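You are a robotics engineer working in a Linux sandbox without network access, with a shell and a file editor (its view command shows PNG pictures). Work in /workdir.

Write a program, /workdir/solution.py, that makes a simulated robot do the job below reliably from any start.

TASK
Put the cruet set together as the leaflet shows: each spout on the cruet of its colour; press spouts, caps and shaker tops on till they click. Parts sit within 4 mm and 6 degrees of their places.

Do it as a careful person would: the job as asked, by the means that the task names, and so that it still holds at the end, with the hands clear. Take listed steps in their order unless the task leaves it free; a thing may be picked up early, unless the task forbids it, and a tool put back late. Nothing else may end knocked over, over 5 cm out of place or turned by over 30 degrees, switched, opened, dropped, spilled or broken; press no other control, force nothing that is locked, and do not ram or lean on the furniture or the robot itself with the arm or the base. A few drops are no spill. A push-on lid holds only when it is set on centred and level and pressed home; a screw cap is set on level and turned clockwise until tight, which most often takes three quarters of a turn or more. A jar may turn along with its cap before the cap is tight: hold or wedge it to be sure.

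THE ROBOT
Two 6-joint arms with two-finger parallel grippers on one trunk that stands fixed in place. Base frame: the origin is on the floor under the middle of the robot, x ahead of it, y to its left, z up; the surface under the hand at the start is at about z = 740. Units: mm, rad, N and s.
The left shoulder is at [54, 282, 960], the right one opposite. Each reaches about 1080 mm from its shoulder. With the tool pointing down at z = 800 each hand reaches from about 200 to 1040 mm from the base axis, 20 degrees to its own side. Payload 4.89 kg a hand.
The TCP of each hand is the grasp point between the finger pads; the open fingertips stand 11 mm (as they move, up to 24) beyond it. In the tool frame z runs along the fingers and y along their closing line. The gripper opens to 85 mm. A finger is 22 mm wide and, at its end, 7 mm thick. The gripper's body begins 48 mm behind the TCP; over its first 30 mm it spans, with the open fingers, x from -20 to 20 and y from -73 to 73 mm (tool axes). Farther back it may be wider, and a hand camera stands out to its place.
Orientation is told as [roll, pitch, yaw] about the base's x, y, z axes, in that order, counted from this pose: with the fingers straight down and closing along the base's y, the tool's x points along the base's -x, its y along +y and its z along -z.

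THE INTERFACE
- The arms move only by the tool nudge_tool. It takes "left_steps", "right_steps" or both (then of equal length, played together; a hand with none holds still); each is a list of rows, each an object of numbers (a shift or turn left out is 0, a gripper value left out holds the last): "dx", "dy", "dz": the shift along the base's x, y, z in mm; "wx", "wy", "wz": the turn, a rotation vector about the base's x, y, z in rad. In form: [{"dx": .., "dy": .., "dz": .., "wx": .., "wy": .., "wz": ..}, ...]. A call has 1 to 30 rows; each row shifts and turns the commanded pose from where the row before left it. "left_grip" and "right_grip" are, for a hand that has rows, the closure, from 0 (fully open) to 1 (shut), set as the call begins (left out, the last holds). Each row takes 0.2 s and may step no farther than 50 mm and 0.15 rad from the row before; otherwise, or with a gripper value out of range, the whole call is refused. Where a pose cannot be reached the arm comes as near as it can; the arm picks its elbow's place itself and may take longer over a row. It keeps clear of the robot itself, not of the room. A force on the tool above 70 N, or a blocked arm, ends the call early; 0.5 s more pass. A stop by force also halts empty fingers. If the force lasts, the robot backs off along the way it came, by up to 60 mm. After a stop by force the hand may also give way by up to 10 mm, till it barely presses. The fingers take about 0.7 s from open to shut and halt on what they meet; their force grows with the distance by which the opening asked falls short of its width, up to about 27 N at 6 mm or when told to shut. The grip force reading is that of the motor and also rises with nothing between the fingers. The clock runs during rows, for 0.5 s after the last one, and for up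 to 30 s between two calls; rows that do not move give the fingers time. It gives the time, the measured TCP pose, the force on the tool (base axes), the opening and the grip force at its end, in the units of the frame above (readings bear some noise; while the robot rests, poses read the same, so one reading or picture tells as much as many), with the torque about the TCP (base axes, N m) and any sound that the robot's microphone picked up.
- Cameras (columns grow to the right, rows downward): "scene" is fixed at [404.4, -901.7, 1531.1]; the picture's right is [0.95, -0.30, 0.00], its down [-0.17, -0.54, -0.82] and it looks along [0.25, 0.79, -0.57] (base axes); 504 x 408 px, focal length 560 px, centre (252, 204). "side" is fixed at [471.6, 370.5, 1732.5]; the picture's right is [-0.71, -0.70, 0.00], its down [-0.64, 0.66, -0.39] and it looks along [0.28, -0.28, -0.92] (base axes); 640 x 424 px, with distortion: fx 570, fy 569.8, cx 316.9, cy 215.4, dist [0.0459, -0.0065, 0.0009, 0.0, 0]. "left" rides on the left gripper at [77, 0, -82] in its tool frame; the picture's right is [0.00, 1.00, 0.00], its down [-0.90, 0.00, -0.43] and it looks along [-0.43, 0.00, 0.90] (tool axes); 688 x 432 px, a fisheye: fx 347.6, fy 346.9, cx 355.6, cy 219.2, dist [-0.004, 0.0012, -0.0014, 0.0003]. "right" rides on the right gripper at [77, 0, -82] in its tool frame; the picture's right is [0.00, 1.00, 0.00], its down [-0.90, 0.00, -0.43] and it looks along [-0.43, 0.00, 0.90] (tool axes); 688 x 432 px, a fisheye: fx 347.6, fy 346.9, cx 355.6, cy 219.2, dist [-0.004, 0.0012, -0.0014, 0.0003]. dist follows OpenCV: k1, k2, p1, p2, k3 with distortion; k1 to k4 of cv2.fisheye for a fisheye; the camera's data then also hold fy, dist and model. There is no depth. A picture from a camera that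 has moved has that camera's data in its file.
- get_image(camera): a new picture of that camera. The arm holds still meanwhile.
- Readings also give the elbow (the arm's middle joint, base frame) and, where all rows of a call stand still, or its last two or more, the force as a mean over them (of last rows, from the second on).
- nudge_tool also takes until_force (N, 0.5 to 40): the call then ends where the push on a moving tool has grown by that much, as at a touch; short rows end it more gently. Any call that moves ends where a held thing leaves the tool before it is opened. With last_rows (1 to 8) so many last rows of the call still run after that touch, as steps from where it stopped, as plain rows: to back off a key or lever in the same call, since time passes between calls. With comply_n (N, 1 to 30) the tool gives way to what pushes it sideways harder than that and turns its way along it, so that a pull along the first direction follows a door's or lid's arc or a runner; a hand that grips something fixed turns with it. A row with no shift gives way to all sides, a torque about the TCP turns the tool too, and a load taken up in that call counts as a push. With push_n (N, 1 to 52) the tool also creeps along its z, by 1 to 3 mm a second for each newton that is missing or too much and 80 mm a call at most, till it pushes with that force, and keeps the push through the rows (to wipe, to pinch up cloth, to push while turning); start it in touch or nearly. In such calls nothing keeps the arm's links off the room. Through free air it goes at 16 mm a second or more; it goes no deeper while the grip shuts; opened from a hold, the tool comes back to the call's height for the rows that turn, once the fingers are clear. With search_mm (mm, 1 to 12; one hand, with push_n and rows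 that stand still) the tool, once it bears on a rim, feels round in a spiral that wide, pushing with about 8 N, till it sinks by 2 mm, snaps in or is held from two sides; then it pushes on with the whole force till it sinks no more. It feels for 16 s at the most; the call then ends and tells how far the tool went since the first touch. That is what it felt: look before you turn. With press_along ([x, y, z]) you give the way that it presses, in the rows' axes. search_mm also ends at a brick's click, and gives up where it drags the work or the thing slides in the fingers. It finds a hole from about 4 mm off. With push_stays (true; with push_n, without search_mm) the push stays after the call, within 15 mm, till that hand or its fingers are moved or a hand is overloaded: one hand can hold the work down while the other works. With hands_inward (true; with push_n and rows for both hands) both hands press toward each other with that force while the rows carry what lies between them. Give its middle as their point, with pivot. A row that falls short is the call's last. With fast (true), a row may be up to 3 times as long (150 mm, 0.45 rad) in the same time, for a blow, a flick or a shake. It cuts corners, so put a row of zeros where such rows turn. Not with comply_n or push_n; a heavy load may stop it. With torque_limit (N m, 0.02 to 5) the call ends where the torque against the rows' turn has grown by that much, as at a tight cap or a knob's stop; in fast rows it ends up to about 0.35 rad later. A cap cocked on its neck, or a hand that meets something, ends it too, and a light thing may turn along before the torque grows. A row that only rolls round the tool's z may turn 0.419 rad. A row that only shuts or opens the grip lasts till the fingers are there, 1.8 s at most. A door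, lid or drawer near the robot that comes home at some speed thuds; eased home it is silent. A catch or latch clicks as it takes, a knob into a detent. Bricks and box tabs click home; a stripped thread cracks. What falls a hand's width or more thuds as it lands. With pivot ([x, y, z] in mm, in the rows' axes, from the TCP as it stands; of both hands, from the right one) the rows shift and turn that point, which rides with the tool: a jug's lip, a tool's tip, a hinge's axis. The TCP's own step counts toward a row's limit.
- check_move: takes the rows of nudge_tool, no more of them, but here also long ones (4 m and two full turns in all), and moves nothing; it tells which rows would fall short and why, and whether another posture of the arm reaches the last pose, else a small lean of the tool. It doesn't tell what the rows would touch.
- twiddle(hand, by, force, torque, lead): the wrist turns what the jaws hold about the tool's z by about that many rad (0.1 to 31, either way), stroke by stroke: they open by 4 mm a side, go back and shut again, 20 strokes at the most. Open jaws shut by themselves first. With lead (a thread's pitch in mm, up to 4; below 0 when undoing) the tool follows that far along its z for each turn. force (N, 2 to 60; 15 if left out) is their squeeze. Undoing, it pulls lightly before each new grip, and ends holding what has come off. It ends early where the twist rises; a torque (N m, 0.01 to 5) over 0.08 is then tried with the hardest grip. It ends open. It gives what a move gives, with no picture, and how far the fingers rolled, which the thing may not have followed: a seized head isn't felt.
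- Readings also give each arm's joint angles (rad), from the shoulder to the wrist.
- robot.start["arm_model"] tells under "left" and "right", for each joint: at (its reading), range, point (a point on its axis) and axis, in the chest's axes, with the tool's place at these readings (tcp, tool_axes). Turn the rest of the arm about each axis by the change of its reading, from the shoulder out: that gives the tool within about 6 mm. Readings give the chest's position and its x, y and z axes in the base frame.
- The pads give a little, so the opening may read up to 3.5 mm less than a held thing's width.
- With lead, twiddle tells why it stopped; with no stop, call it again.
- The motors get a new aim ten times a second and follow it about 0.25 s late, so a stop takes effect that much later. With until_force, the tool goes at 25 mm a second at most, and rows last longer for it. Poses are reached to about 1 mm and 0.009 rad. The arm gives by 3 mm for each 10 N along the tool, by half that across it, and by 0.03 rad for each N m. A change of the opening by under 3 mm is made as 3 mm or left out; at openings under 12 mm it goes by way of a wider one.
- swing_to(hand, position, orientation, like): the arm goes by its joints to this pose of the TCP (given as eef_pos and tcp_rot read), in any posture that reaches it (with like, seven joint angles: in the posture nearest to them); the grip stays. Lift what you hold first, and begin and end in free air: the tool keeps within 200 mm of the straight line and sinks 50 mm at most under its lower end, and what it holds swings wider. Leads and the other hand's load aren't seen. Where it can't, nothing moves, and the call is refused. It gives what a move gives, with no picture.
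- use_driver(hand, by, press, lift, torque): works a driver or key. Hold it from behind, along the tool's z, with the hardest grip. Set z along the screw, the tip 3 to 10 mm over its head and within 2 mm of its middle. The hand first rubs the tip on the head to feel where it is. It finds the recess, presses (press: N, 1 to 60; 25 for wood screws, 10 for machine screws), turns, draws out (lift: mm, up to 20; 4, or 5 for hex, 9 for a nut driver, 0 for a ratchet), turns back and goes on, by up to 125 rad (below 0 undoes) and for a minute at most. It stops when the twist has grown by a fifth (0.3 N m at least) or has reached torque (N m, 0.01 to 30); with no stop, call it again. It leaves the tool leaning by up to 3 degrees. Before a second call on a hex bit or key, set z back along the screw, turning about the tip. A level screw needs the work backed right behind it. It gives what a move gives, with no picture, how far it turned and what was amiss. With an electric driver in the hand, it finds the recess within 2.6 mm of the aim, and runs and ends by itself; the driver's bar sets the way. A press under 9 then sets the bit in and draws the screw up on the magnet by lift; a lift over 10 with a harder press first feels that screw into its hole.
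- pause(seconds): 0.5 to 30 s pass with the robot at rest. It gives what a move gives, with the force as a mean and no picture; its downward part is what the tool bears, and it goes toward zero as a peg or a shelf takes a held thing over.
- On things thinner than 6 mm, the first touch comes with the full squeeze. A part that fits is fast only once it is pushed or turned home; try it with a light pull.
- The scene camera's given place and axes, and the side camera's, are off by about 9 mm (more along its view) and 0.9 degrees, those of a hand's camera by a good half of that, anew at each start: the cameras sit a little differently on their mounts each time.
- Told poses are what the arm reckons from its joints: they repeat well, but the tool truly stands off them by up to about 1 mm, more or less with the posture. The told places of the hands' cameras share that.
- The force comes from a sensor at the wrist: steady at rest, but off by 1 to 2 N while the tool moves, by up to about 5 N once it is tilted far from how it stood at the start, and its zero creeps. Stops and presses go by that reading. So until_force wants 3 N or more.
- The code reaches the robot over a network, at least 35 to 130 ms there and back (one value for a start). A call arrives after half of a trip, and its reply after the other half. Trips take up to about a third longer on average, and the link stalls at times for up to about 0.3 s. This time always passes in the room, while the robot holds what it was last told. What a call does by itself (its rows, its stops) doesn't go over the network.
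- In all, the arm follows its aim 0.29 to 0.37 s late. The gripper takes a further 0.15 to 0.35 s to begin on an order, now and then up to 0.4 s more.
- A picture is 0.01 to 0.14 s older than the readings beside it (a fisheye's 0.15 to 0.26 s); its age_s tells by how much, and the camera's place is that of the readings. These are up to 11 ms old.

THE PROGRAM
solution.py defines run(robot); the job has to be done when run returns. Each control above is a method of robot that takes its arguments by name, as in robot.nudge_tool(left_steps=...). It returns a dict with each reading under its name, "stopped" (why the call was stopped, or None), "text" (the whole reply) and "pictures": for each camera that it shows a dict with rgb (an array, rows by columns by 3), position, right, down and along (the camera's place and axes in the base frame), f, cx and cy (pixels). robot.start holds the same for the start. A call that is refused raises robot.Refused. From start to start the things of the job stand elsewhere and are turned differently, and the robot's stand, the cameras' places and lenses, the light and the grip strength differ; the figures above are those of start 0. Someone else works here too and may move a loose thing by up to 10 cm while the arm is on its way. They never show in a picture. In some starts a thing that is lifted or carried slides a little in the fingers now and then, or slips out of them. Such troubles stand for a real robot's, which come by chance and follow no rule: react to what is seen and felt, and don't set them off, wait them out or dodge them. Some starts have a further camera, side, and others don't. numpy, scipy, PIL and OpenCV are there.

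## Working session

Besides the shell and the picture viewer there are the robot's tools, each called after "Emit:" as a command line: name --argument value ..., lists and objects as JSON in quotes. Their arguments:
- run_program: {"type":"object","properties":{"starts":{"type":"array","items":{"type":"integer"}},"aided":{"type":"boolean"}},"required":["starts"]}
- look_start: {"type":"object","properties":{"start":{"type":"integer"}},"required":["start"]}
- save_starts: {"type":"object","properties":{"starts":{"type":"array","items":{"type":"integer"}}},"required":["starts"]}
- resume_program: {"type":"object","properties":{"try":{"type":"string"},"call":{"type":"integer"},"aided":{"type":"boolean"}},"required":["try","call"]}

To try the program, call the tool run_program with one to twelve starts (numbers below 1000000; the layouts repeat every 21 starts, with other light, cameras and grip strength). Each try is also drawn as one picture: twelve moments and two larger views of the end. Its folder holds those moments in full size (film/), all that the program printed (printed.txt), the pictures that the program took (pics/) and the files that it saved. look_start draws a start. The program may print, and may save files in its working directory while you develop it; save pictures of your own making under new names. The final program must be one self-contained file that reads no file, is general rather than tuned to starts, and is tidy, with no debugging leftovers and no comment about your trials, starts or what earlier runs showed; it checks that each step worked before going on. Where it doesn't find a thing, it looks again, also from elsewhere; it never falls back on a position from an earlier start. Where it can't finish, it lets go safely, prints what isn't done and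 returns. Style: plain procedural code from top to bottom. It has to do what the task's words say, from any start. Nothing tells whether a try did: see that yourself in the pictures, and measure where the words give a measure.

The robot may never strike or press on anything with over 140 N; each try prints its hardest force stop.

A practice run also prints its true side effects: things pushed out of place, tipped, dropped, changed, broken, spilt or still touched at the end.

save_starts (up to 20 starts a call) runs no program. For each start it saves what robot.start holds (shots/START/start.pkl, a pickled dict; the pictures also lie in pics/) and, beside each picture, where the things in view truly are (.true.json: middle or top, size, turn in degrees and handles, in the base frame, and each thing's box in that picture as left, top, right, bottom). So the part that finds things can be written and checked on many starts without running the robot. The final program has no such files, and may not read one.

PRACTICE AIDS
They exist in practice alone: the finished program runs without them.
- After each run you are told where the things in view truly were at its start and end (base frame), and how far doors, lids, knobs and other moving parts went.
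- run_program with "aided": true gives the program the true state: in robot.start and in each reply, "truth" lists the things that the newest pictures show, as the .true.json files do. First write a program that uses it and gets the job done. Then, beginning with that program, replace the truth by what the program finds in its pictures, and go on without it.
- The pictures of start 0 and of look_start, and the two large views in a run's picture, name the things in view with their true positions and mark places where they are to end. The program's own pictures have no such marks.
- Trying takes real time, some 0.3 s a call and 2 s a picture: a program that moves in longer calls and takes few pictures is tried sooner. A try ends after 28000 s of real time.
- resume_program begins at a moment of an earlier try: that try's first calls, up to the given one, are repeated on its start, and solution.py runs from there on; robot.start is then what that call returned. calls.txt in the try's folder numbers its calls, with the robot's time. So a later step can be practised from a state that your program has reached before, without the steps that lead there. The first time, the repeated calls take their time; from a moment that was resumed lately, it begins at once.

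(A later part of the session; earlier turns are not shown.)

```bash
cd /workdir && cat src/a_head.py src/b_vision.py
```

```text
"""Puts the cruet set together in the order of its leaflet, with one arm and that arm's hand camera."""
import cv2
import numpy as np
from scipy.optimize import least_squares, linear_sum_assignment
from scipy.spatial.transform import Rotation

# Heights in the base frame (mm).
TABLE = 740.0
TRAY_FLOOR = TABLE + 4
STAND_FLOOR = TABLE + 12
STAND_RIM = TABLE + 46

# The leaflet: the cell of each bottle in the stand, and for each step the part, what carries it and its foot there.
CELLS = {'brown': (-56, 28), 'black': (0, 28), 'blue': (56, 28), 'yellow': (-56, -28), 'white': (0, -28), 'red': (56, -28)}
SHAKERS, CRUETS = ('black', 'white'), ('brown', 'blue', 'yellow', 'red')
STEPS = ([dict(name=f'short divider {k + 1}', shape='short', on='stand', foot=(x, 0, 12), yaw=np.pi / 2)
          for k, x in enumerate((-28, 28))]
         + [dict(name='long divider', shape='long', on='stand', foot=(0, 0, 12))]
         + [dict(name=f'{c} bottle', shape='bottle', colour=c, on='stand', foot=(*CELLS[c], 12)) for c in SHAKERS]
         + [dict(name=f'{c} shaker top', shape='top', on=f'{c} bottle', foot=(0, 0, 76)) for c in SHAKERS]
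         + [dict(name=f'{c} bottle', shape='bottle', colour=c, on='stand', foot=(*CELLS[c], 12)) for c in CRUETS]
         + [dict(name=f'{c} spout', shape='spout', colour=c, on=f'{c} bottle', foot=(0, 0, 76)) for c in CRUETS]
         + [dict(name=f'{c} spout cap', shape='cap', on=f'{c} spout', foot=(0, 0, 22)) for c in CRUETS])
# Colours as the logarithms of red to green, of blue to green and of brightness to that of the whole picture.
COLOURS = {'black': (0, 0, -0.6), 'white': (0, 0, 0.65), 'brown': (0.33, -0.18, -0.45), 'red': (0.95, -0.06, -0.1),
           'yellow': (0.15, -0.9, 0.35), 'blue': (-0.4, 0.42, 0.1)}
# For each part: the fingertips' height over its foot, its width there, the opening to come with, how deep it goes in.
GRIPS = {'short': (21, 6, 22, 34), 'long': (21, 6, 22, 34), 'bottle': (67, 33.6, 47, 34),
         'top': (1.5, 35.7, 46, 12), 'spout': (1.5, 35.7, 46, 12), 'cap': (1.5, 16, 27, 10)}
DIVIDERS, LIDS = ('short', 'long'), ('top', 'spout', 'cap')

# A shape is a stack of solids (foot, top, half length, half width, corner radius) over the middle of its foot.
SOLIDS = {
    'stand': [(0, 46, 93, 65, 0)],
    'tray': [(0, 12, 130, 150, 18)],
    'short': [(0, 34, 56, 3, 0)],
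    'long': [(0, 34, 84, 3, 0)],
    'bottle': [(1.3, 59, 23, 23, 2.5), (59, 76.2, 16.6, 16.6, 16.6), (76.2, 88, 12.8, 12.8, 12.8)],
    'spout': [(0, 14.5, 18, 18, 18), (14.5, 22, 8, 8, 8), (22, 31, 4, 4, 4)],
    'top': [(0, 14.5, 18, 18, 18)],
    'cap': [(0, 14.6, 8.1, 8.1, 8.1)],
}
HOLLOWS = {'stand': (12, 60, 81, 53, 0), 'tray': (4, 30, 126, 146, 14)}
# Further level lines (height, half length, half width, corner radius) that show on a shape.
LINES = {'stand': [(46, 81, 53, 0)], 'bottle': [(88, 10.4, 10.4, 10.4)], 'spout': [(32, 1.3, 1.3, 1.3)],
         'top': [(16, 16.6, 16.6, 16.6)], 'cap': [(16, 6.8, 6.8, 6.8)]}
# The lines by which a shape is first spotted, and the turn after which it looks the same (0 if it is round).
MARKS = {'stand': [(46, 93, 65, 0), (46, 81, 53, 0)], 'tray': [(12, 130, 150, 18)], 'short': [(34, 56, 3, 0)],
         'long': [(34, 84, 3, 0)], 'bottle': [(88, 13.3, 13.3, 13.3), (88, 10.3, 10.3, 10.3)],
         'spout': [(15, 17.8, 17.8, 17.8)], 'top': [(15, 17.5, 17.5, 17.5)], 'cap': [(15, 7.7, 7.7, 7.7)]}
FACES = {'tray': [(5, 120, 140, 10), (5, 100, 120, 0)],
         'bottle': [(65, 20, 20, 4), (65, 18.5, 18.5, 8), (76.5, 15.3, 15.3, 15.3), (71, 17, 17, 17), (82, 14, 14, 14)],
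         'spout': [(16, r, r, r) for r in (11, 13, 15)], 'top': [(16, r, r, r) for r in (5, 11, 14)],
         'cap': [(16, r, r, r) for r in (2, 5)]}
PERIOD = {'stand': np.pi, 'tray': np.pi, 'short': np.pi, 'long': np.pi, 'bottle': np.pi / 2,
          'spout': 0, 'top': 0, 'cap': 0}

UP = np.array([0.0, 0.0, 1.0])
POINTING_DOWN = np.diag([-1.0, 1.0, -1.0])
CAMERA_PLACE = np.array([77.0, 0.0, -82.0])
CAMERA_AXES = Rotation.from_euler('xz', [-25.47, 90], degrees=True).as_matrix()

state = {}


def turn(vector):
    return Rotation.from_rotvec(vector).as_matrix()


def spin(yaw):
    return turn([0, 0, yaw])


def heading(yaw):
    return np.array([np.cos(yaw), np.sin(yaw), 0.0])


def yaw_of(axes):
    return np.arctan2(axes[1, 0], axes[0, 0])


def tool_axes(yaw, pitch=0.0, roll=0.0):
    return Rotation.from_euler('xyz', [roll, pitch, yaw]).as_matrix() @ POINTING_DOWN


def at_height(point, z):
    return np.array([point[0], point[1], z], float)


def apart(a, b):
    return np.hypot(a[0] - b[0], a[1] - b[1])


def fingertip(opening):
    """How far the fingertips stand beyond the TCP."""
    return np.interp(opening, [0, 9, 17, 34, 43, 51, 69, 85], [24, 24.6, 24.4, 23.3, 22.4, 20.8, 17, 11])



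def hand_boxes(opening):
    """The fingers and their links as boxes in the tool frame: (x from, x to, y from, y to, z from, z to)."""
    gap, tip = opening / 2, fingertip(opening)
    boxes = [(-11.5, 11.5, gap - 0.3, gap + 8, tip - 39, tip + 0.3), (-14, 14, gap + 6, gap + 16, tip - 48, tip - 12),
             (-20, 20, min(gap + 2, 22), gap + 40, -62, tip - 46)]
    return boxes + [(a, b, -d, -c, e, f) for a, b, c, d, e, f in boxes]


def thing(shape, place, axes, **more):
    return dict(shape=shape, place=np.array(place, float), axes=axes, **more)


def height_of(shape):
    return SOLIDS[shape][-1][1]


def middle_of(item):
    return item['place'] + item['axes'][:, 2] * height_of(item['shape']) / 2


def radius_of(shape):
    """The radius of a ball round the shape's middle that holds all of it."""
    _, _, a, b, corner = SOLIDS[shape][0]
    return np.hypot(np.hypot(a - corner, b - corner) + corner, height_of(shape) / 2)


def solid_distance(solid, points):
    foot, top, a, b, radius = solid
    dx, dy, z = np.abs(points[..., 0]) - a + radius, np.abs(points[..., 1]) - b + radius, points[..., 2]
    across = np.hypot(np.maximum(dx, 0), np.maximum(dy, 0)) + np.minimum(np.maximum(dx, dy), 0) - radius
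    return np.maximum(across, np.maximum(foot - z, z - top))


def distance_to(item, points):
    """How far points lie outside a thing."""
    points = (points - item['place']) @ item['axes']
    distance = np.min([solid_distance(solid, points) for solid in SOLIDS[item['shape']]], axis=0)
    if item['shape'] in HOLLOWS:
        distance = np.maximum(distance, -solid_distance(HOLLOWS[item['shape']], points))
    return distance

# ---------------------------------------------------------------- pictures

def make_view(picture, tcp, opening):
    """A hand camera's picture together with the pose of the tool that it was taken from."""
    told = np.array([picture['right'], picture['down'], picture['along']]).T
    view = dict(picture, tcp=np.array(tcp, float), tool=Rotation.from_matrix(told).as_matrix() @ CAMERA_AXES.T)
    view['image'] = cv2.GaussianBlur(picture['rgb'].astype(np.float32), (0, 0), 0.7)
    view['opening'] = opening
    return mounted(view, state['mount'])


def mounted(view, mount):
    """The view with the camera's shift and turn on its mount taken into account."""
    return dict(view, eye=view['tcp'] + view['tool'] @ (CAMERA_PLACE + CAMERA_AXES @ mount[:3]),
                axes=view['tool'] @ CAMERA_AXES @ turn(mount[3:]))


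def project(view, points):
    seen = (points - view['eye']) @ view['axes']
    radius = np.hypot(seen[..., 0], seen[..., 1]) + 1e-9
    angle = np.arctan2(radius, seen[..., 2])
    scale = angle * np.polyval([*view['dist'][3::-1], 1], angle ** 2) / radius
    return seen[..., :2] * scale[..., None] * [view['f'], view['fy']] + [view['cx'], view['cy']]


def sample(image, pixels):
    flat = pixels.reshape(-1, 2).astype(np.float32)
    grid = np.resize(flat, (len(flat) // 1000 + 1, 1000, 2))
    values = cv2.remap(image, grid, None, cv2.INTER_LINEAR)
    return values.reshape(-1, *image.shape[2:])[:len(flat)].reshape(*pixels.shape[:-1], *image.shape[2:])


def clear_mask(view):
    """1 where the picture shows the room, 0 on its border, outside the lens and on the robot's own fingers."""
    if 'clear' not in view:
        rows, columns = view['rgb'].shape[:2]
        mask = np.zeros((rows, columns), np.uint8)
        cv2.circle(mask, (int(view['cx']), int(view['cy'])), int(view['f'] * 1.02), 1, -1)
        mask[:4] = mask[-4:] = 0
        mask[:, :4] = mask[:, -4:] = 0
        for box in hand_boxes(view['opening']):
            corners = np.array([[x, y, z] for x in box[:2] for y in box[2:4] for z in box[4:]])
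            pixels = project(view, view['tcp'] + corners @ view['tool'].T)
            cv2.fillConvexPoly(mask, cv2.convexHull(np.round(pixels).astype(np.int32)), 0)
        view['clear'] = mask.astype(np.float32)
    return view['clear']


# ---------------------------------------------------------------- fitting shapes to edges

def ring(z, a, b, radius, step):
    """Points round a level rectangle with rounded corners, and the direction of the line at each."""
    pieces = []
    for k, (x, y) in enumerate(((a, b), (b, a), (a, b), (b, a))):
        quarter = spin(k * np.pi / 2).T
        if y > radius:
            points, ways = segment(np.array([x, radius - y, z]), np.array([x, y - radius, z]), step)
            pieces.append((points @ quarter, ways @ quarter))
        if radius > 0:
            count = max(4 if x == radius else 1, int(radius * np.pi / 2 / step))
            angles = (np.arange(count) + 0.5) * np.pi / 2 / count
            c, s = np.cos(angles), np.sin(angles)
            points = np.c_[x - radius + radius * c, y - radius + radius * s, 0 * c + z]
            pieces.append((points @ quarter, np.c_[-s, c, 0 * c] @ quarter))
    return joined(pieces)


def segment(p, q, step):
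    length = np.linalg.norm(q - p)
    along = np.linspace(min(2.5, length / 4), length - min(2.5, length / 4), max(4, int(length / step)))
    way = (q - p) / length
    return p + along[:, None] * way, np.tile(way, (len(along), 1))


def joined(pieces):
    return np.vstack([p for p, _ in pieces]), np.vstack([t for _, t in pieces])


def in_sight(view, item, points, others):
    """Which of these points on a thing are hidden neither by itself, nor by other things, nor by the fingers."""
    rays = (view['eye'] - points) / np.linalg.norm(view['eye'] - points, axis=1)[:, None]
    way = (points[:, None] + rays[:, None] * np.r_[1:12:1.5, 12:150:3.5][:, None]).astype(np.float32)
    keep = (sample(clear_mask(view), project(view, points)) > 0.99) & (distance_to(item, way).min(1) > -0.15)
    sight = (view['eye'] - middle_of(item)) / np.linalg.norm(view['eye'] - middle_of(item))
    for other in others:
        aside = np.linalg.norm(np.cross(middle_of(other) - middle_of(item), sight))
        if keep.any() and aside < radius_of(item['shape']) + radius_of(other['shape']):
            keep[keep] = distance_to(other, way[keep][:, 1:]).min(1) > 0.7
    return keep


def outline(view, item, others=(), step=2.0):
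    """The edges of a thing that the view can show: points and directions in the thing's own frame."""
    eye = (view['eye'] - item['place']) @ item['axes']
    pieces = [ring(*line, step) for line in LINES.get(item['shape'], [])]
    slant = np.hypot(*eye[:2]) / np.linalg.norm(eye)
    angles = np.linspace(0, 2 * np.pi, 180, endpoint=False) + 0.01
    normals = np.c_[np.cos(angles), np.sin(angles)]
    foot, _, *size = SOLIDS[item['shape']][0]
    pieces.append(ring(foot, *size, step))
    for foot, top, a, b, radius in SOLIDS[item['shape']]:
        pieces.append(ring(top, a, b, radius, step))
        wall = np.sign(normals) * [a - radius, b - radius] + radius * normals
        facing = ((eye[:2] - wall) * normals).sum(1) > 0
        if slant > 0.2:
            pieces += [segment(np.r_[xy, foot], np.r_[xy, top], step / slant)
                       for xy in wall[facing != np.roll(facing, 1)]]
    points, ways = joined(pieces)
    keep = in_sight(view, item, item['place'] + points @ item['axes'].T, others)
    return points[keep], ways[keep]


def pixels_and_normals(view, points, ways):
    pixels = project(view, points)
    along = project(view, points + 0.3 * ways) - pixels
    along /= np.linalg.norm(along, axis=-1, keepdims=True) + 1e-9
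    return pixels, along[..., ::-1] * [1, -1]


def edge_strength(before, after):
    """From 0 to 1: how clear a step between two colours is."""
    step = np.linalg.norm(after - before, axis=-1) / (8 + 0.04 * np.linalg.norm(after + before, axis=-1))
    return step / (1 + step)


def nearest_edges(view, points, ways, reach):
    """For each point of an outline the best edge within reach (pixels): its pixel, normal and strength."""
    pixels, normals = pixels_and_normals(view, points, ways)
    offsets = np.arange(-reach - 1, reach + 1.01, 0.5)
    line = pixels[:, None] + offsets[:, None] * normals[:, None]
    along = (normals[:, ::-1] * [1, -1])[:, None]
    profile = sum(sample(view['image'], line + k * along) for k in (-1.2, 0, 1.2)) / 3
    slope = np.linalg.norm(profile[:, 2:] - profile[:, :-2], axis=2)
    peaks = (slope[:, 1:-1] >= slope[:, :-2]) & (slope[:, 1:-1] >= slope[:, 2:])
    strength = edge_strength(profile[:, :-4], profile[:, 4:]) * peaks
    best = np.argmax(strength * np.exp(-(offsets[2:-2] / reach) ** 2), axis=1)
    each = np.arange(len(points))
    a, b, c = (slope[each, best + k] for k in range(3))
    shift = offsets[best + 2] + 0.5 * np.clip((a - c) / (2 * (a - 2 * b + c) - 1e-6), -0.5, 0.5)
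    return pixels + shift[:, None] * normals, normals, strength[each, best]


def edge_score(view, item, points, ways, shifts=np.zeros(3), gap=1.0):
    """How well a thing's outline, or each shifted copy of it, lies on edges: on the whole and on its weakest side."""
    pixels, normals = pixels_and_normals(view, item['place'] + shifts[..., None, :] + points @ item['axes'].T,
                                         ways @ item['axes'].T)
    along = normals[..., ::-1] * [1, -1]
    image = view['image']
    across = edge_strength(sample(image, pixels - gap * normals), sample(image, pixels + gap * normals))
    grain = edge_strength(sample(image, pixels - gap * along), sample(image, pixels + gap * along))
    scores = (across - grain) * sample(clear_mask(view), pixels)
    x, y = (points[:, :2] / SOLIDS[item['shape']][0][2:4]).T
    sides = np.argmax([x, -x, 0.99 * y, -0.99 * y], axis=0)
    means = [scores[..., sides == k].mean(-1) for k in range(4) if (sides == k).sum() >= 4]
    return 0.6 * scores.mean(-1) + 0.4 * np.min(means + [scores.mean(-1)], axis=0)


def fit(view, item, spread, others=(), frame=np.eye(3)):
    """Lays a thing onto the picture's edges. spread: how far it may shift along and turn about the frame's axes."""
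    spread = np.array(spread, float)
    free = spread > 0
    pivot = item.get('pivot', middle_of(item))

    def posed(x):
        change = np.zeros(6)
        change[free] = x * spread[free]
        rotation = turn(frame @ change[3:])
        return pivot + frame @ change[:3] + rotation @ (item['place'] - pivot), rotation @ item['axes']

    points, ways = outline(view, item, others)
    if len(points) < 12:
        return dict(item, score=0.0, count=len(points))
    x = np.zeros(free.sum())
    for reach in (4, 2.5, 1.5):
        p, r = posed(x)
        edges, normals, strength = nearest_edges(view, p + points @ r.T, ways @ r.T, reach)

        def misses(y):
            q, s = posed(y)
            return ((project(view, q + points @ s.T) - edges) * normals).sum(1)
        now = misses(x)
        slopes = np.array([misses(x + 1e-3 * e) - now for e in np.eye(len(x))]).T / 1e-3
        for _ in range(4):
            weights = strength ** 2 / (1 + (now / (0.3 * reach)) ** 2)
            change = -np.linalg.solve(slopes.T * weights @ slopes + np.eye(len(x)), slopes.T * weights @ now + x)
            x, now = x + change, now + slopes @ change
    found = dict(item, place=posed(x)[0], axes=posed(x)[1], count=len(points))
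    return dict(found, score=float(edge_score(view, found, points, ways)))


def search(view, item, radius, step, yaws=(0.0,), others=(), stretch=1):
    """The pose near this one, shifted and turned on the level, whose outline lies best on the edges."""
    grid = np.arange(-int(stretch * radius / step), int(stretch * radius / step) + 1) * step
    shifts = np.array([[x, y, 0] for x in grid for y in grid if np.hypot(x / stretch, y) <= radius + 1e-6])
    shifts = shifts @ spin(yaw_of(item['axes'])).T
    gap = max(1.0, 0.7 * step * view['f'] / np.linalg.norm(view['eye'] - item['place']))
    best = dict(item, score=-1.0)
    for yaw in yaws:
        turned = dict(item, place=middle_of(item) + spin(yaw) @ (item['place'] - middle_of(item)),
                      axes=spin(yaw) @ item['axes'])
        points, ways = outline(view, turned, others, step=5.0 if item['shape'] in HOLLOWS else 2.5)
        if len(points) >= 10:
            scores = edge_score(view, turned, points, ways, shifts, gap)
            if scores.max() > best['score']:
                best = dict(turned, place=turned['place'] + shifts[scores.argmax()], score=scores.max())
    return best


def measure(view, item, radius=2, others=(), yaws=(0.0,)):
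    """Finds a thing again within the radius of where it was, at the same height."""
    found = search(view, item, radius, 1.0 if radius < 8 else 2.0, yaws, others)
    return fit(view, found, [2, 2, 0, 0, 0, 0.05 if PERIOD[item['shape']] else 0], others)


def fit_mount(views, stand):
    """The camera's shift and turn on its mount, from views of the stand. Also gives the median miss in pixels."""
    x = np.r_[state['mount'], np.zeros(4)]
    spread = np.r_[4, 4, 8, 0.01, 0.01, 0.01, 30, 30, 0.5, 0.3]

    def posed(y, lift=0):
        return dict(stand, place=stand['place'] + y[6:9] + lift * UP, axes=spin(y[9]) @ stand['axes'])

    def misses(y):
        p, r = posed(y)['place'], posed(y)['axes']
        return np.concatenate([((project(mounted(view, y[:6]), p + points @ r.T) - edges) * normals).sum(1) * strength
                               for view, (points, edges, normals, strength) in zip(views, outlines)] + [y / spread])

    for lifts, radius, yaws in ((np.arange(-16, 17, 4), 16, (-0.03, 0, 0.03)), ([0], 4, [0])):
        outlines = []
        for view in views:
            view = mounted(view, x[:6])
            own = max((search(view, posed(x, lift), radius, 2, yaws) for lift in lifts), key=lambda t: t['score'])
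            own = fit(view, own, [5, 5, 5, 0.01, 0.01, 0.05])
            points, ways = outline(view, own)
            edges = nearest_edges(view, own['place'] + points @ own['axes'].T, ways @ own['axes'].T, 1.5)
            outlines.append((points, *edges))
        for scale in (5, 0.5):
            x = least_squares(misses, x, x_scale=spread, loss='soft_l1', f_scale=scale).x
    return x[:6], posed(x), np.median(np.abs(misses(x)))


# ---------------------------------------------------------------- spotting things

def spot(view, shape, centre, half, count, within=None):
    """The likeliest poses of an upright shape on the level of the centre and up to half (mm) to its sides."""
    step = 2.5 if shape in HOLLOWS else 1.5
    size = cv2.getOptimalDFTSize(int(2 * (half + radius_of(shape)) / step))
    grid = (np.arange(size) - size // 2) * step
    level = centre + np.dstack([*np.meshgrid(grid, grid), np.zeros((size, size))])
    pixels = project(view, level + MARKS[shape][0][0] * UP)
    image = sample(view['image'], pixels)
    slopes = [cv2.Sobel(image, cv2.CV_32F, *order, scale=0.25) for order in ((1, 0), (0, 1))]
    doubled = ((slopes[0] + 1j * slopes[1]) ** 2).sum(2)
    contrast = np.sqrt(np.abs(doubled)) + 1e-3
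    strength = contrast / (contrast + 8 + 0.08 * np.linalg.norm(image, axis=2))
    clear = cv2.erode(sample(clear_mask(view), pixels), np.ones((3, 3), np.uint8))
    spectrum = np.fft.fft2(doubled / contrast ** 2 * strength * clear)
    points, ways = joined([ring(*line, step / 2) for line in MARKS[shape]])
    _, a, b, corner = MARKS[shape][0]
    yaws = [0.0] if a == corner else np.arange(0, np.pi, 1.6 * step / max(a, b))
    best, turns = np.full((size, size), -1.0), np.zeros((size, size))
    for yaw in yaws:
        cells = np.round(points @ spin(yaw).T / step).astype(int) % size
        pattern = np.zeros((size, size), np.complex64)
        np.add.at(pattern, (cells[:, 1], cells[:, 0]), -((ways[:, 0] + 1j * ways[:, 1]) * np.exp(1j * yaw)) ** 2)
        scores = np.fft.ifft2(spectrum * np.conj(np.fft.fft2(pattern))).real / len(points)
        turns[scores > best] = yaw
        best = np.maximum(best, scores)
    best[np.abs(level - centre).max(2) > half] = -1
    if within:
        best[solid_distance(HOLLOWS['tray'], (level + 9 * UP - within['place']) @ within['axes']) > -5] = -1
    found = []
    for _ in range(count):
        cell = np.unravel_index(best.argmax(), best.shape)
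        found.append(thing(shape, level[cell], spin(turns[cell]), score=best[cell]))
        best[(np.abs((level - level[cell]) @ found[-1]['axes']) < [max(14, 0.8 * a), max(8, 0.8 * b), 1]).all(2)] = -1
    return found


def shade_of(view, item, others=()):
    """The colour of a thing's upper faces, which mirror the room least, or None if too little of them shows."""
    points = item['place'] + joined([ring(*line, 3) for line in FACES[item['shape']]])[0] @ item['axes'].T
    points = points[in_sight(view, item, points, others)]
    if len(points) < 8:
        return None
    red, green, blue = colour = np.median(sample(view['image'], project(view, points)), axis=0) + 1
    return np.log([red / green, blue / green, colour.mean() / (np.median(view['image'].mean(2)) + 1)])


def shade_gap(shade, colour):
    return np.linalg.norm((shade - COLOURS[colour]) * [1, 1, 0.4])
```

```bash
cd /workdir && cat src/c_motion.py src/d_world.py
```

```text
# ---------------------------------------------------------------- moving

def reading(name):
    return np.array(state['reply'][f"{state['hand']}_{name}"], float)


def opening():
    return float(reading('gripper_width'))


def holding(shape):
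    return abs(opening() - GRIPS[shape][1]) < 4


def measured_pose():
    return reading('eef_pos'), Rotation.from_euler('xyz', reading('tcp_rot')).as_matrix() @ POINTING_DOWN


def posture(place, axes):
    """For a tool pose: how far the wrist is from the shoulder, the last joint's angle, and the arm's heading."""
    side = 1 if state['hand'] == 'left' else -1
    wrist = place - 242 * axes[:, 2] - state['shoulder']
    bearing = np.arctan2(wrist[1], wrist[0]) + side * np.arcsin(min(1.0, 134 / np.hypot(*wrist[:2])))
    link = np.cross(axes[:, 2], heading(bearing + np.pi / 2))
    link /= np.linalg.norm(link)
    wrist = wrist - 100 * link
    roll = np.arctan2(np.cross(link, axes[:, 0]) @ axes[:, 2], -link @ axes[:, 0])
    return np.hypot(wrist @ heading(bearing), wrist[2]), roll, bearing


def reachable(place, axes, farthest=802):
    distance, roll, _ = posture(place, axes)
    return 150 < distance < farthest and abs(roll) < 2.9


def bearing_at(place):
    """The tool's yaw at which, pointing down at this place, the last joint is in the middle of its range."""
    return posture(at_height(place, 900), POINTING_DOWN)[2]


def send(rows, **options):
    """Plays rows of (shift, turn), keeping track of the commanded pose and the held part. Tells whether all ran."""
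    hand = state['hand']
    for first in range(0, len(rows), 30):
        part = rows[first:first + 30]
        steps = [dict(zip(('dx', 'dy', 'dz', 'wx', 'wy', 'wz'), map(float, row))) for row in part]
        state['reply'] = state['robot'].nudge_tool(**{f'{hand}_steps': steps}, **options)
        if state['held'] and not holding(state['held']['shape']):
            #log 'LOST', state['held']['shape'], reading('eef_pos')
            state['held'], state['last seen'] = None, at_height(reading('eef_pos'), TABLE)
        if state['reply']['stopped'] or 'out of reach' in state['reply']['text']:
            state['place'], state['axes'] = measured_pose()
            return False
        for row in part:
            state['place'], state['axes'] = state['place'] + row[:3], turn(row[3:]) @ state['axes']
    return True


def angles_of(place, axes):
    """The tool's roll, pitch and yaw, with the yaw counted so that the last joint stays within its range."""
    roll, pitch, yaw = Rotation.from_matrix(axes @ POINTING_DOWN).as_euler('xyz')
    middle = sum(posture(place, axes)[1:])
    return np.array([roll, pitch, middle + (yaw - middle + np.pi) % (2 * np.pi) - np.pi])


def drawn_in(place, axes):
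    """The place itself, or the nearest one toward the shoulder that the arm reaches with these axes."""
    inward = at_height(state['shoulder'] - place, 0) / apart(state['shoulder'], place)
    while posture(place, axes)[0] > 810 and apart(state['shoulder'], place) > 400:
        place = place + 3 * inward
    return place


def rows_through(poses, step=45.0):
    """Rows that take the tool from its commanded pose through these poses in straight lines."""
    rows = []
    place, axes = state['place'], state['axes']
    for goal, goal_axes in poses:
        start, first, last = place, angles_of(place, axes), angles_of(goal, goal_axes)
        count = int(max(np.linalg.norm(goal - start) / step, np.linalg.norm(last - first) / 0.125)) + 1
        for s in np.arange(1, count + 1) / count:
            r = tool_axes(*(first + s * (last - first))[::-1])
            p = goal if s == 1 else drawn_in(start + s * (goal - start), r)
            row = np.r_[p - place, Rotation.from_matrix(r @ axes.T).as_rotvec()]
            pieces = int(max(np.linalg.norm(row[:3]) / 49, np.linalg.norm(row[3:]) / 0.148)) + 1
            rows += [row / pieces] * pieces
            place, axes = p, r
    return rows


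def move(*poses, step=45.0, still=0, **options):
    """Moves through the poses and rests there for some rows. Tells whether it arrived."""
    arrived = send(rows_through(poses, step) + [np.zeros(6)] * still, **options)
    if arrived and still >= 2:
        place, axes = measured_pose()
        state['place'] = state['place'] + 0.6 * (place - state['place'])
        state['axes'] = turn(0.5 * Rotation.from_matrix(axes @ state['axes'].T).as_rotvec()) @ state['axes']
    return arrived


def shift(by, **options):
    return move((state['place'] + by, state['axes']), **options)


def grip(width):
    """The option that sets the fingers to this opening as a move begins."""
    return {f"{state['hand']}_grip": float(np.clip(1 - width / 85.2, 0, 1))}


def set_opening(width):
    send([np.zeros(6)], **grip(width))


def look():
    """A picture from the hand camera. The arm has to be at rest."""
    picture = state['robot'].get_image(camera=state['hand'])['pictures'][state['hand']]
    return make_view(picture, reading('eef_pos'), opening())


def take_hand(hand):
    state['hand'] = hand
    model = state['robot'].start['arm_model'][hand]
    state['shoulder'] = np.array(state['robot'].start['chest position']) + model['point'][0]
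    state['place'], state['axes'] = measured_pose()



def clear_height():
    """The TCP's height at which the fingers and what they hold pass over everything."""
    top = max([TRAY_FLOOR + height_of('bottle')] + [part['place'][2] + height_of(part['shape']) for part in seated()])
    held = state['held']
    return top + 16 + (max(26, -(state['axes'] @ held['place'])[2]) if held else 28)


def travel(place, axes, height, **options):
    """Goes up to this height, over to the place and down to it."""
    start, start_axes = state['place'], state['axes']
    over = drawn_in(at_height(place, max(height, place[2])), axes)
    poses = [(over, axes)] + [(place, axes)] * bool(np.linalg.norm(over - place) > 1)
    if start[2] < height - 1:
        poses.insert(0, (drawn_in(at_height(start, height), start_axes), start_axes))
    return move(*poses, **options)


def look_at(target, distance, yaw=0.0, pitch=0.15):
    """A picture of the target from this far off, or from as near as the arm gets. yaw is counted from the arm's."""
    axes = tool_axes(bearing_at(target) + yaw, pitch)
    place = target - axes @ (CAMERA_PLACE + distance * np.array([-0.31, 0, 0.95]))
    height = clear_height()
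    travel(drawn_in(at_height(place, max(place[2], height)), axes), axes, height, still=3,
           **({} if state['held'] else grip(85.2)))
    return look()


# ---------------------------------------------------------------- what is where

def seated(stand=None):
    """The parts that are in the stand, in the base frame."""
    stand = stand or state['stand']
    return [dict(part, place=stand['place'] + stand['axes'] @ part['place'], axes=stand['axes'] @ part['axes'])
            for part in state['seated']]


def known(but=None):
    """All known things but this one."""
    items = [state['stand'], *state['trays'].values(), *seated(), *state['loose']]
    return [item for item in items
            if not but or item['shape'] != but['shape'] or apart(item['place'], but['place']) > 12]


def tray_under(place):
    return next((tray for tray in state['trays'].values() if solid_distance(
        SOLIDS['tray'][0], (at_height(place, TRAY_FLOOR) - tray['place']) @ tray['axes']) < 0), None)


def on_floor(place):
    """The point of the table or of a tray under this place."""
    return at_height(place, state['stand']['place'][2] + (TRAY_FLOOR - TABLE) * bool(tray_under(place)))


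def find_stand(robot):
    """Finds the stand, beginning where the scene camera is aimed, and measures the hand camera's mount on it."""
    scene = robot.start['pictures']['scene']
    eye, along = np.array(scene['position'], float), np.array(scene['along'], float)
    aim = eye + along * (TABLE - eye[2]) / along[2]
    for aside, yaw in ((0, 0), (0, 1.2), (250, 0), (-250, 0), (500, 0), (-500, 0)):
        centre = aim + aside * heading(bearing_at(aim) + np.pi / 2)
        view = look_at(centre, 450, yaw)
        guesses = [search(view, dict(guess, place=guess['place'] + lift * UP), 10, 2, (-0.03, 0, 0.03))
                   for guess in spot(view, 'stand', centre, 330, 4) for lift in (-12, 0, 12)]
        stand = max((fit(view, guess, [5, 5, 5, 0, 0, 0.05]) for guess in guesses), key=lambda item: item['score'])
        #log 'guess', show(stand)
        if stand['score'] < 0.25:
            continue
        stand['place'] = at_height(stand['place'], TABLE)
        views = [look_at(stand['place'] + 40 * UP, 205, yaw, pitch)
                 for yaw, pitch in ((-1.8, 0), (-0.6, -0.35), (0, 0.1), (0.6, 0.35), (1.8, 0))]
        mount, stand, miss = fit_mount(views, stand)
        worst = min(measure(mounted(view, mount), stand)['score'] for view in views)
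        #log 'mount', mount[:3], np.degrees(mount[3:]), show(stand), miss, worst
        if miss < 0.3 and worst > 0.3:
            state['mount'], state['stand'] = mount, stand
            return True
    return False


def follow_stand(view, hiding=()):
    """Measures the stand in this view. If it is not where it was, looks for it from farther off."""
    old = state['stand']
    stand = measure(view, old, 6, seated() + state['loose'] + list(hiding), (-0.02, 0, 0.02))
    #log 'stand', show(stand), stand['place'] - old['place']
    for yaw in (0, 1.0, -1.0):
        if stand['score'] > 0.28:
            break
        view = look_at(old['place'], 330, yaw)
        guesses = [dict(guess, axes=guess['axes'] @ spin(np.pi * (guess['axes'][:, 0] @ old['axes'][:, 0] < 0)))
                   for guess in spot(view, 'stand', old['place'], 150, 5)]
        stand = max((measure(view, guess, 5, seated(guess) + in_hand(view), (-0.02, 0, 0.02))
                     for guess in guesses + [old]), key=lambda item: item['score'])
        #log 'stand again', show(stand), stand['place'] - old['place']
    if stand['score'] > 0.28:
        state['stand'] = stand
    return stand['score'] > 0.28


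def find_trays():
    """Finds the teal and the grey tray, which lie on opposite sides of the stand."""
    centre = state['stand']['place']
    trays = []
    for yaw, pitch in ((0, 0.15), (0.6, 0), (-0.6, 0), (1.5, 0.2)):
        view = look_at(centre, 480, yaw, pitch)
        guesses = [measure(view, guess, 8, yaws=(-0.02, 0, 0.02)) for guess in spot(view, 'tray', centre, 450, 8)]
        guesses = [dict(tray, shade=shade_of(view, tray)) for tray in guesses if tray['score'] > 0.22]
        trays += [tray for tray in guesses if tray['shade'] is not None and 190 < apart(tray['place'], centre) < 430]
        #log 'trays?', [(show(tray), tray['shade']) for tray in trays]
        pairs = [(teal, grey) for teal in trays for grey in trays if teal['shade'][0] < min(-0.08, grey['shade'][0] - 0.07)
                 and apart(teal['place'], grey['place']) > 0.88 * sum(apart(t['place'], centre) for t in (teal, grey))]
        if pairs:
            teal, grey = max(pairs, key=lambda pair: pair[0]['score'] + pair[1]['score'])
            state['trays'].update(teal=teal, grey=grey)
            return


def still_wanted(shape):
    done = [part['name'] for part in state['seated']]
    return [step for step in STEPS if step['shape'] == shape and step['name'] not in done]


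def candidates(views, shape, centre, others):
    """Upright things of this shape near the centre that show at the same place in both views, the best first."""
    found = []
    yaws = np.arange(0, np.pi / 2, 0.13) if shape == 'bottle' else [0.0]
    tray = tray_under(centre) if shape in DIVIDERS else None
    for view in views:
        for guess in spot(view, shape, on_floor(centre), 200, len(still_wanted(shape)) + 5, tray):
            guess = measure(view, dict(guess, place=on_floor(guess['place'])), 3, others, yaws)
            if shape in DIVIDERS:
                guess = measure(view, search(view, guess, 1, 1, others=others, stretch=45), 1, others)
            fits = [fit(each, guess, [0.7, 0.7, 0, 0, 0, 0.01 * bool(PERIOD[shape])], others) for each in views]
            scores = [each['score'] for each in fits if each['count'] >= 12]
            shades = [shade_of(each, guess, others) for each in views if shape in FACES]
            shades = [shade for shade in shades if shade is not None]
            if scores and (shades or shape not in FACES):
                score = min(scores) if len(scores) == 2 else scores[0] - 0.12
                found.append(dict(guess, score=score, shade=np.mean(shades, axis=0) if shades else None))
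    return sorted(found, key=lambda item: -item['score'])


def survey(centre, shapes, yaw=0.0):
    """Looks at the surroundings of a place from two sides and notes the loose parts of these shapes there."""
    views = [look_at(centre, 310, yaw, 0.05), look_at(centre, 310, yaw + 0.9, 0.3)]
    for name, tray in state['trays'].items():
        tray = max((measure(view, tray, 8, state['loose'], (-0.03, 0, 0.03)) for view in views),
                   key=lambda item: item['score'])
        if tray['score'] > 0.25 and apart(tray['place'], centre) < 150:
            state['trays'][name] = tray
    for shape in [shape for shape in shapes if still_wanted(shape)]:
        old = [part for part in state['loose'] if part['shape'] == shape]
        state['loose'] = [part for part in state['loose'] if part['shape'] != shape]
        parts = []
        for part in candidates(views, shape, centre, known()):
            free = all(distance_to(other, middle_of(part)) > SOLIDS[shape][0][3] - 2
                       for other in known() + parts if other['shape'] != 'tray')
            grey = shape in ('top', 'cap') and np.hypot(*part['shade'][:2]) < 0.3
            #log '  cand', show(part), part['shade'], free
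            if part['score'] > 0.17 and free and (grey or shape not in ('top', 'cap')):
                parts.append(part)
        parts += [part for part in old if apart(part['place'], centre) > 170
                  and all(apart(part['place'], other['place']) > 15 for other in parts)]
        colours = [step.get('colour') for step in still_wanted(shape)]
        costs = np.array([[(shade_gap(part['shade'], colour) ** 2 if colour else 0) - 0.3 * part['score']
                           for colour in colours] for part in parts]).reshape(-1, len(colours))
        for k, c in zip(*linear_sum_assignment(np.minimum(costs, 0.4))):
            if costs[k, c] < 0.4:
                state['loose'].append(dict(parts[k], colour=colours[c]))
                #log 'LOOSE', colours[c], show(parts[k]), parts[k]['shade']


def loose_part(step):
    """A loose part for this step: a known one, else one that is found by looking round."""
    shapes = ('bottle', 'spout') if step['shape'] in ('bottle', 'spout') else ('long', 'short', 'top', 'cap')
    home = state['trays'].get('teal' if 'bottle' in shapes else 'grey')
    stand = state['stand']['place']
    places = [state.pop('last seen')] if 'last seen' in state else []
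    places += [home['place']] if home else []
    places += [stand] + [stand + reach * heading(bearing_at(stand) + side * np.pi / 2)
                         for reach in (200, 400) for side in (1, -1)]
    for tries, place in enumerate(places + [None]):
        parts = [part for part in state['loose'] if (part['shape'], part['colour']) == (step['shape'], step.get('colour'))]
        if parts or place is None:
            return min(parts, key=lambda part: apart(part['place'], state['shoulder']), default=None)
        survey(place, shapes, -0.5 * (tries % 3))
```

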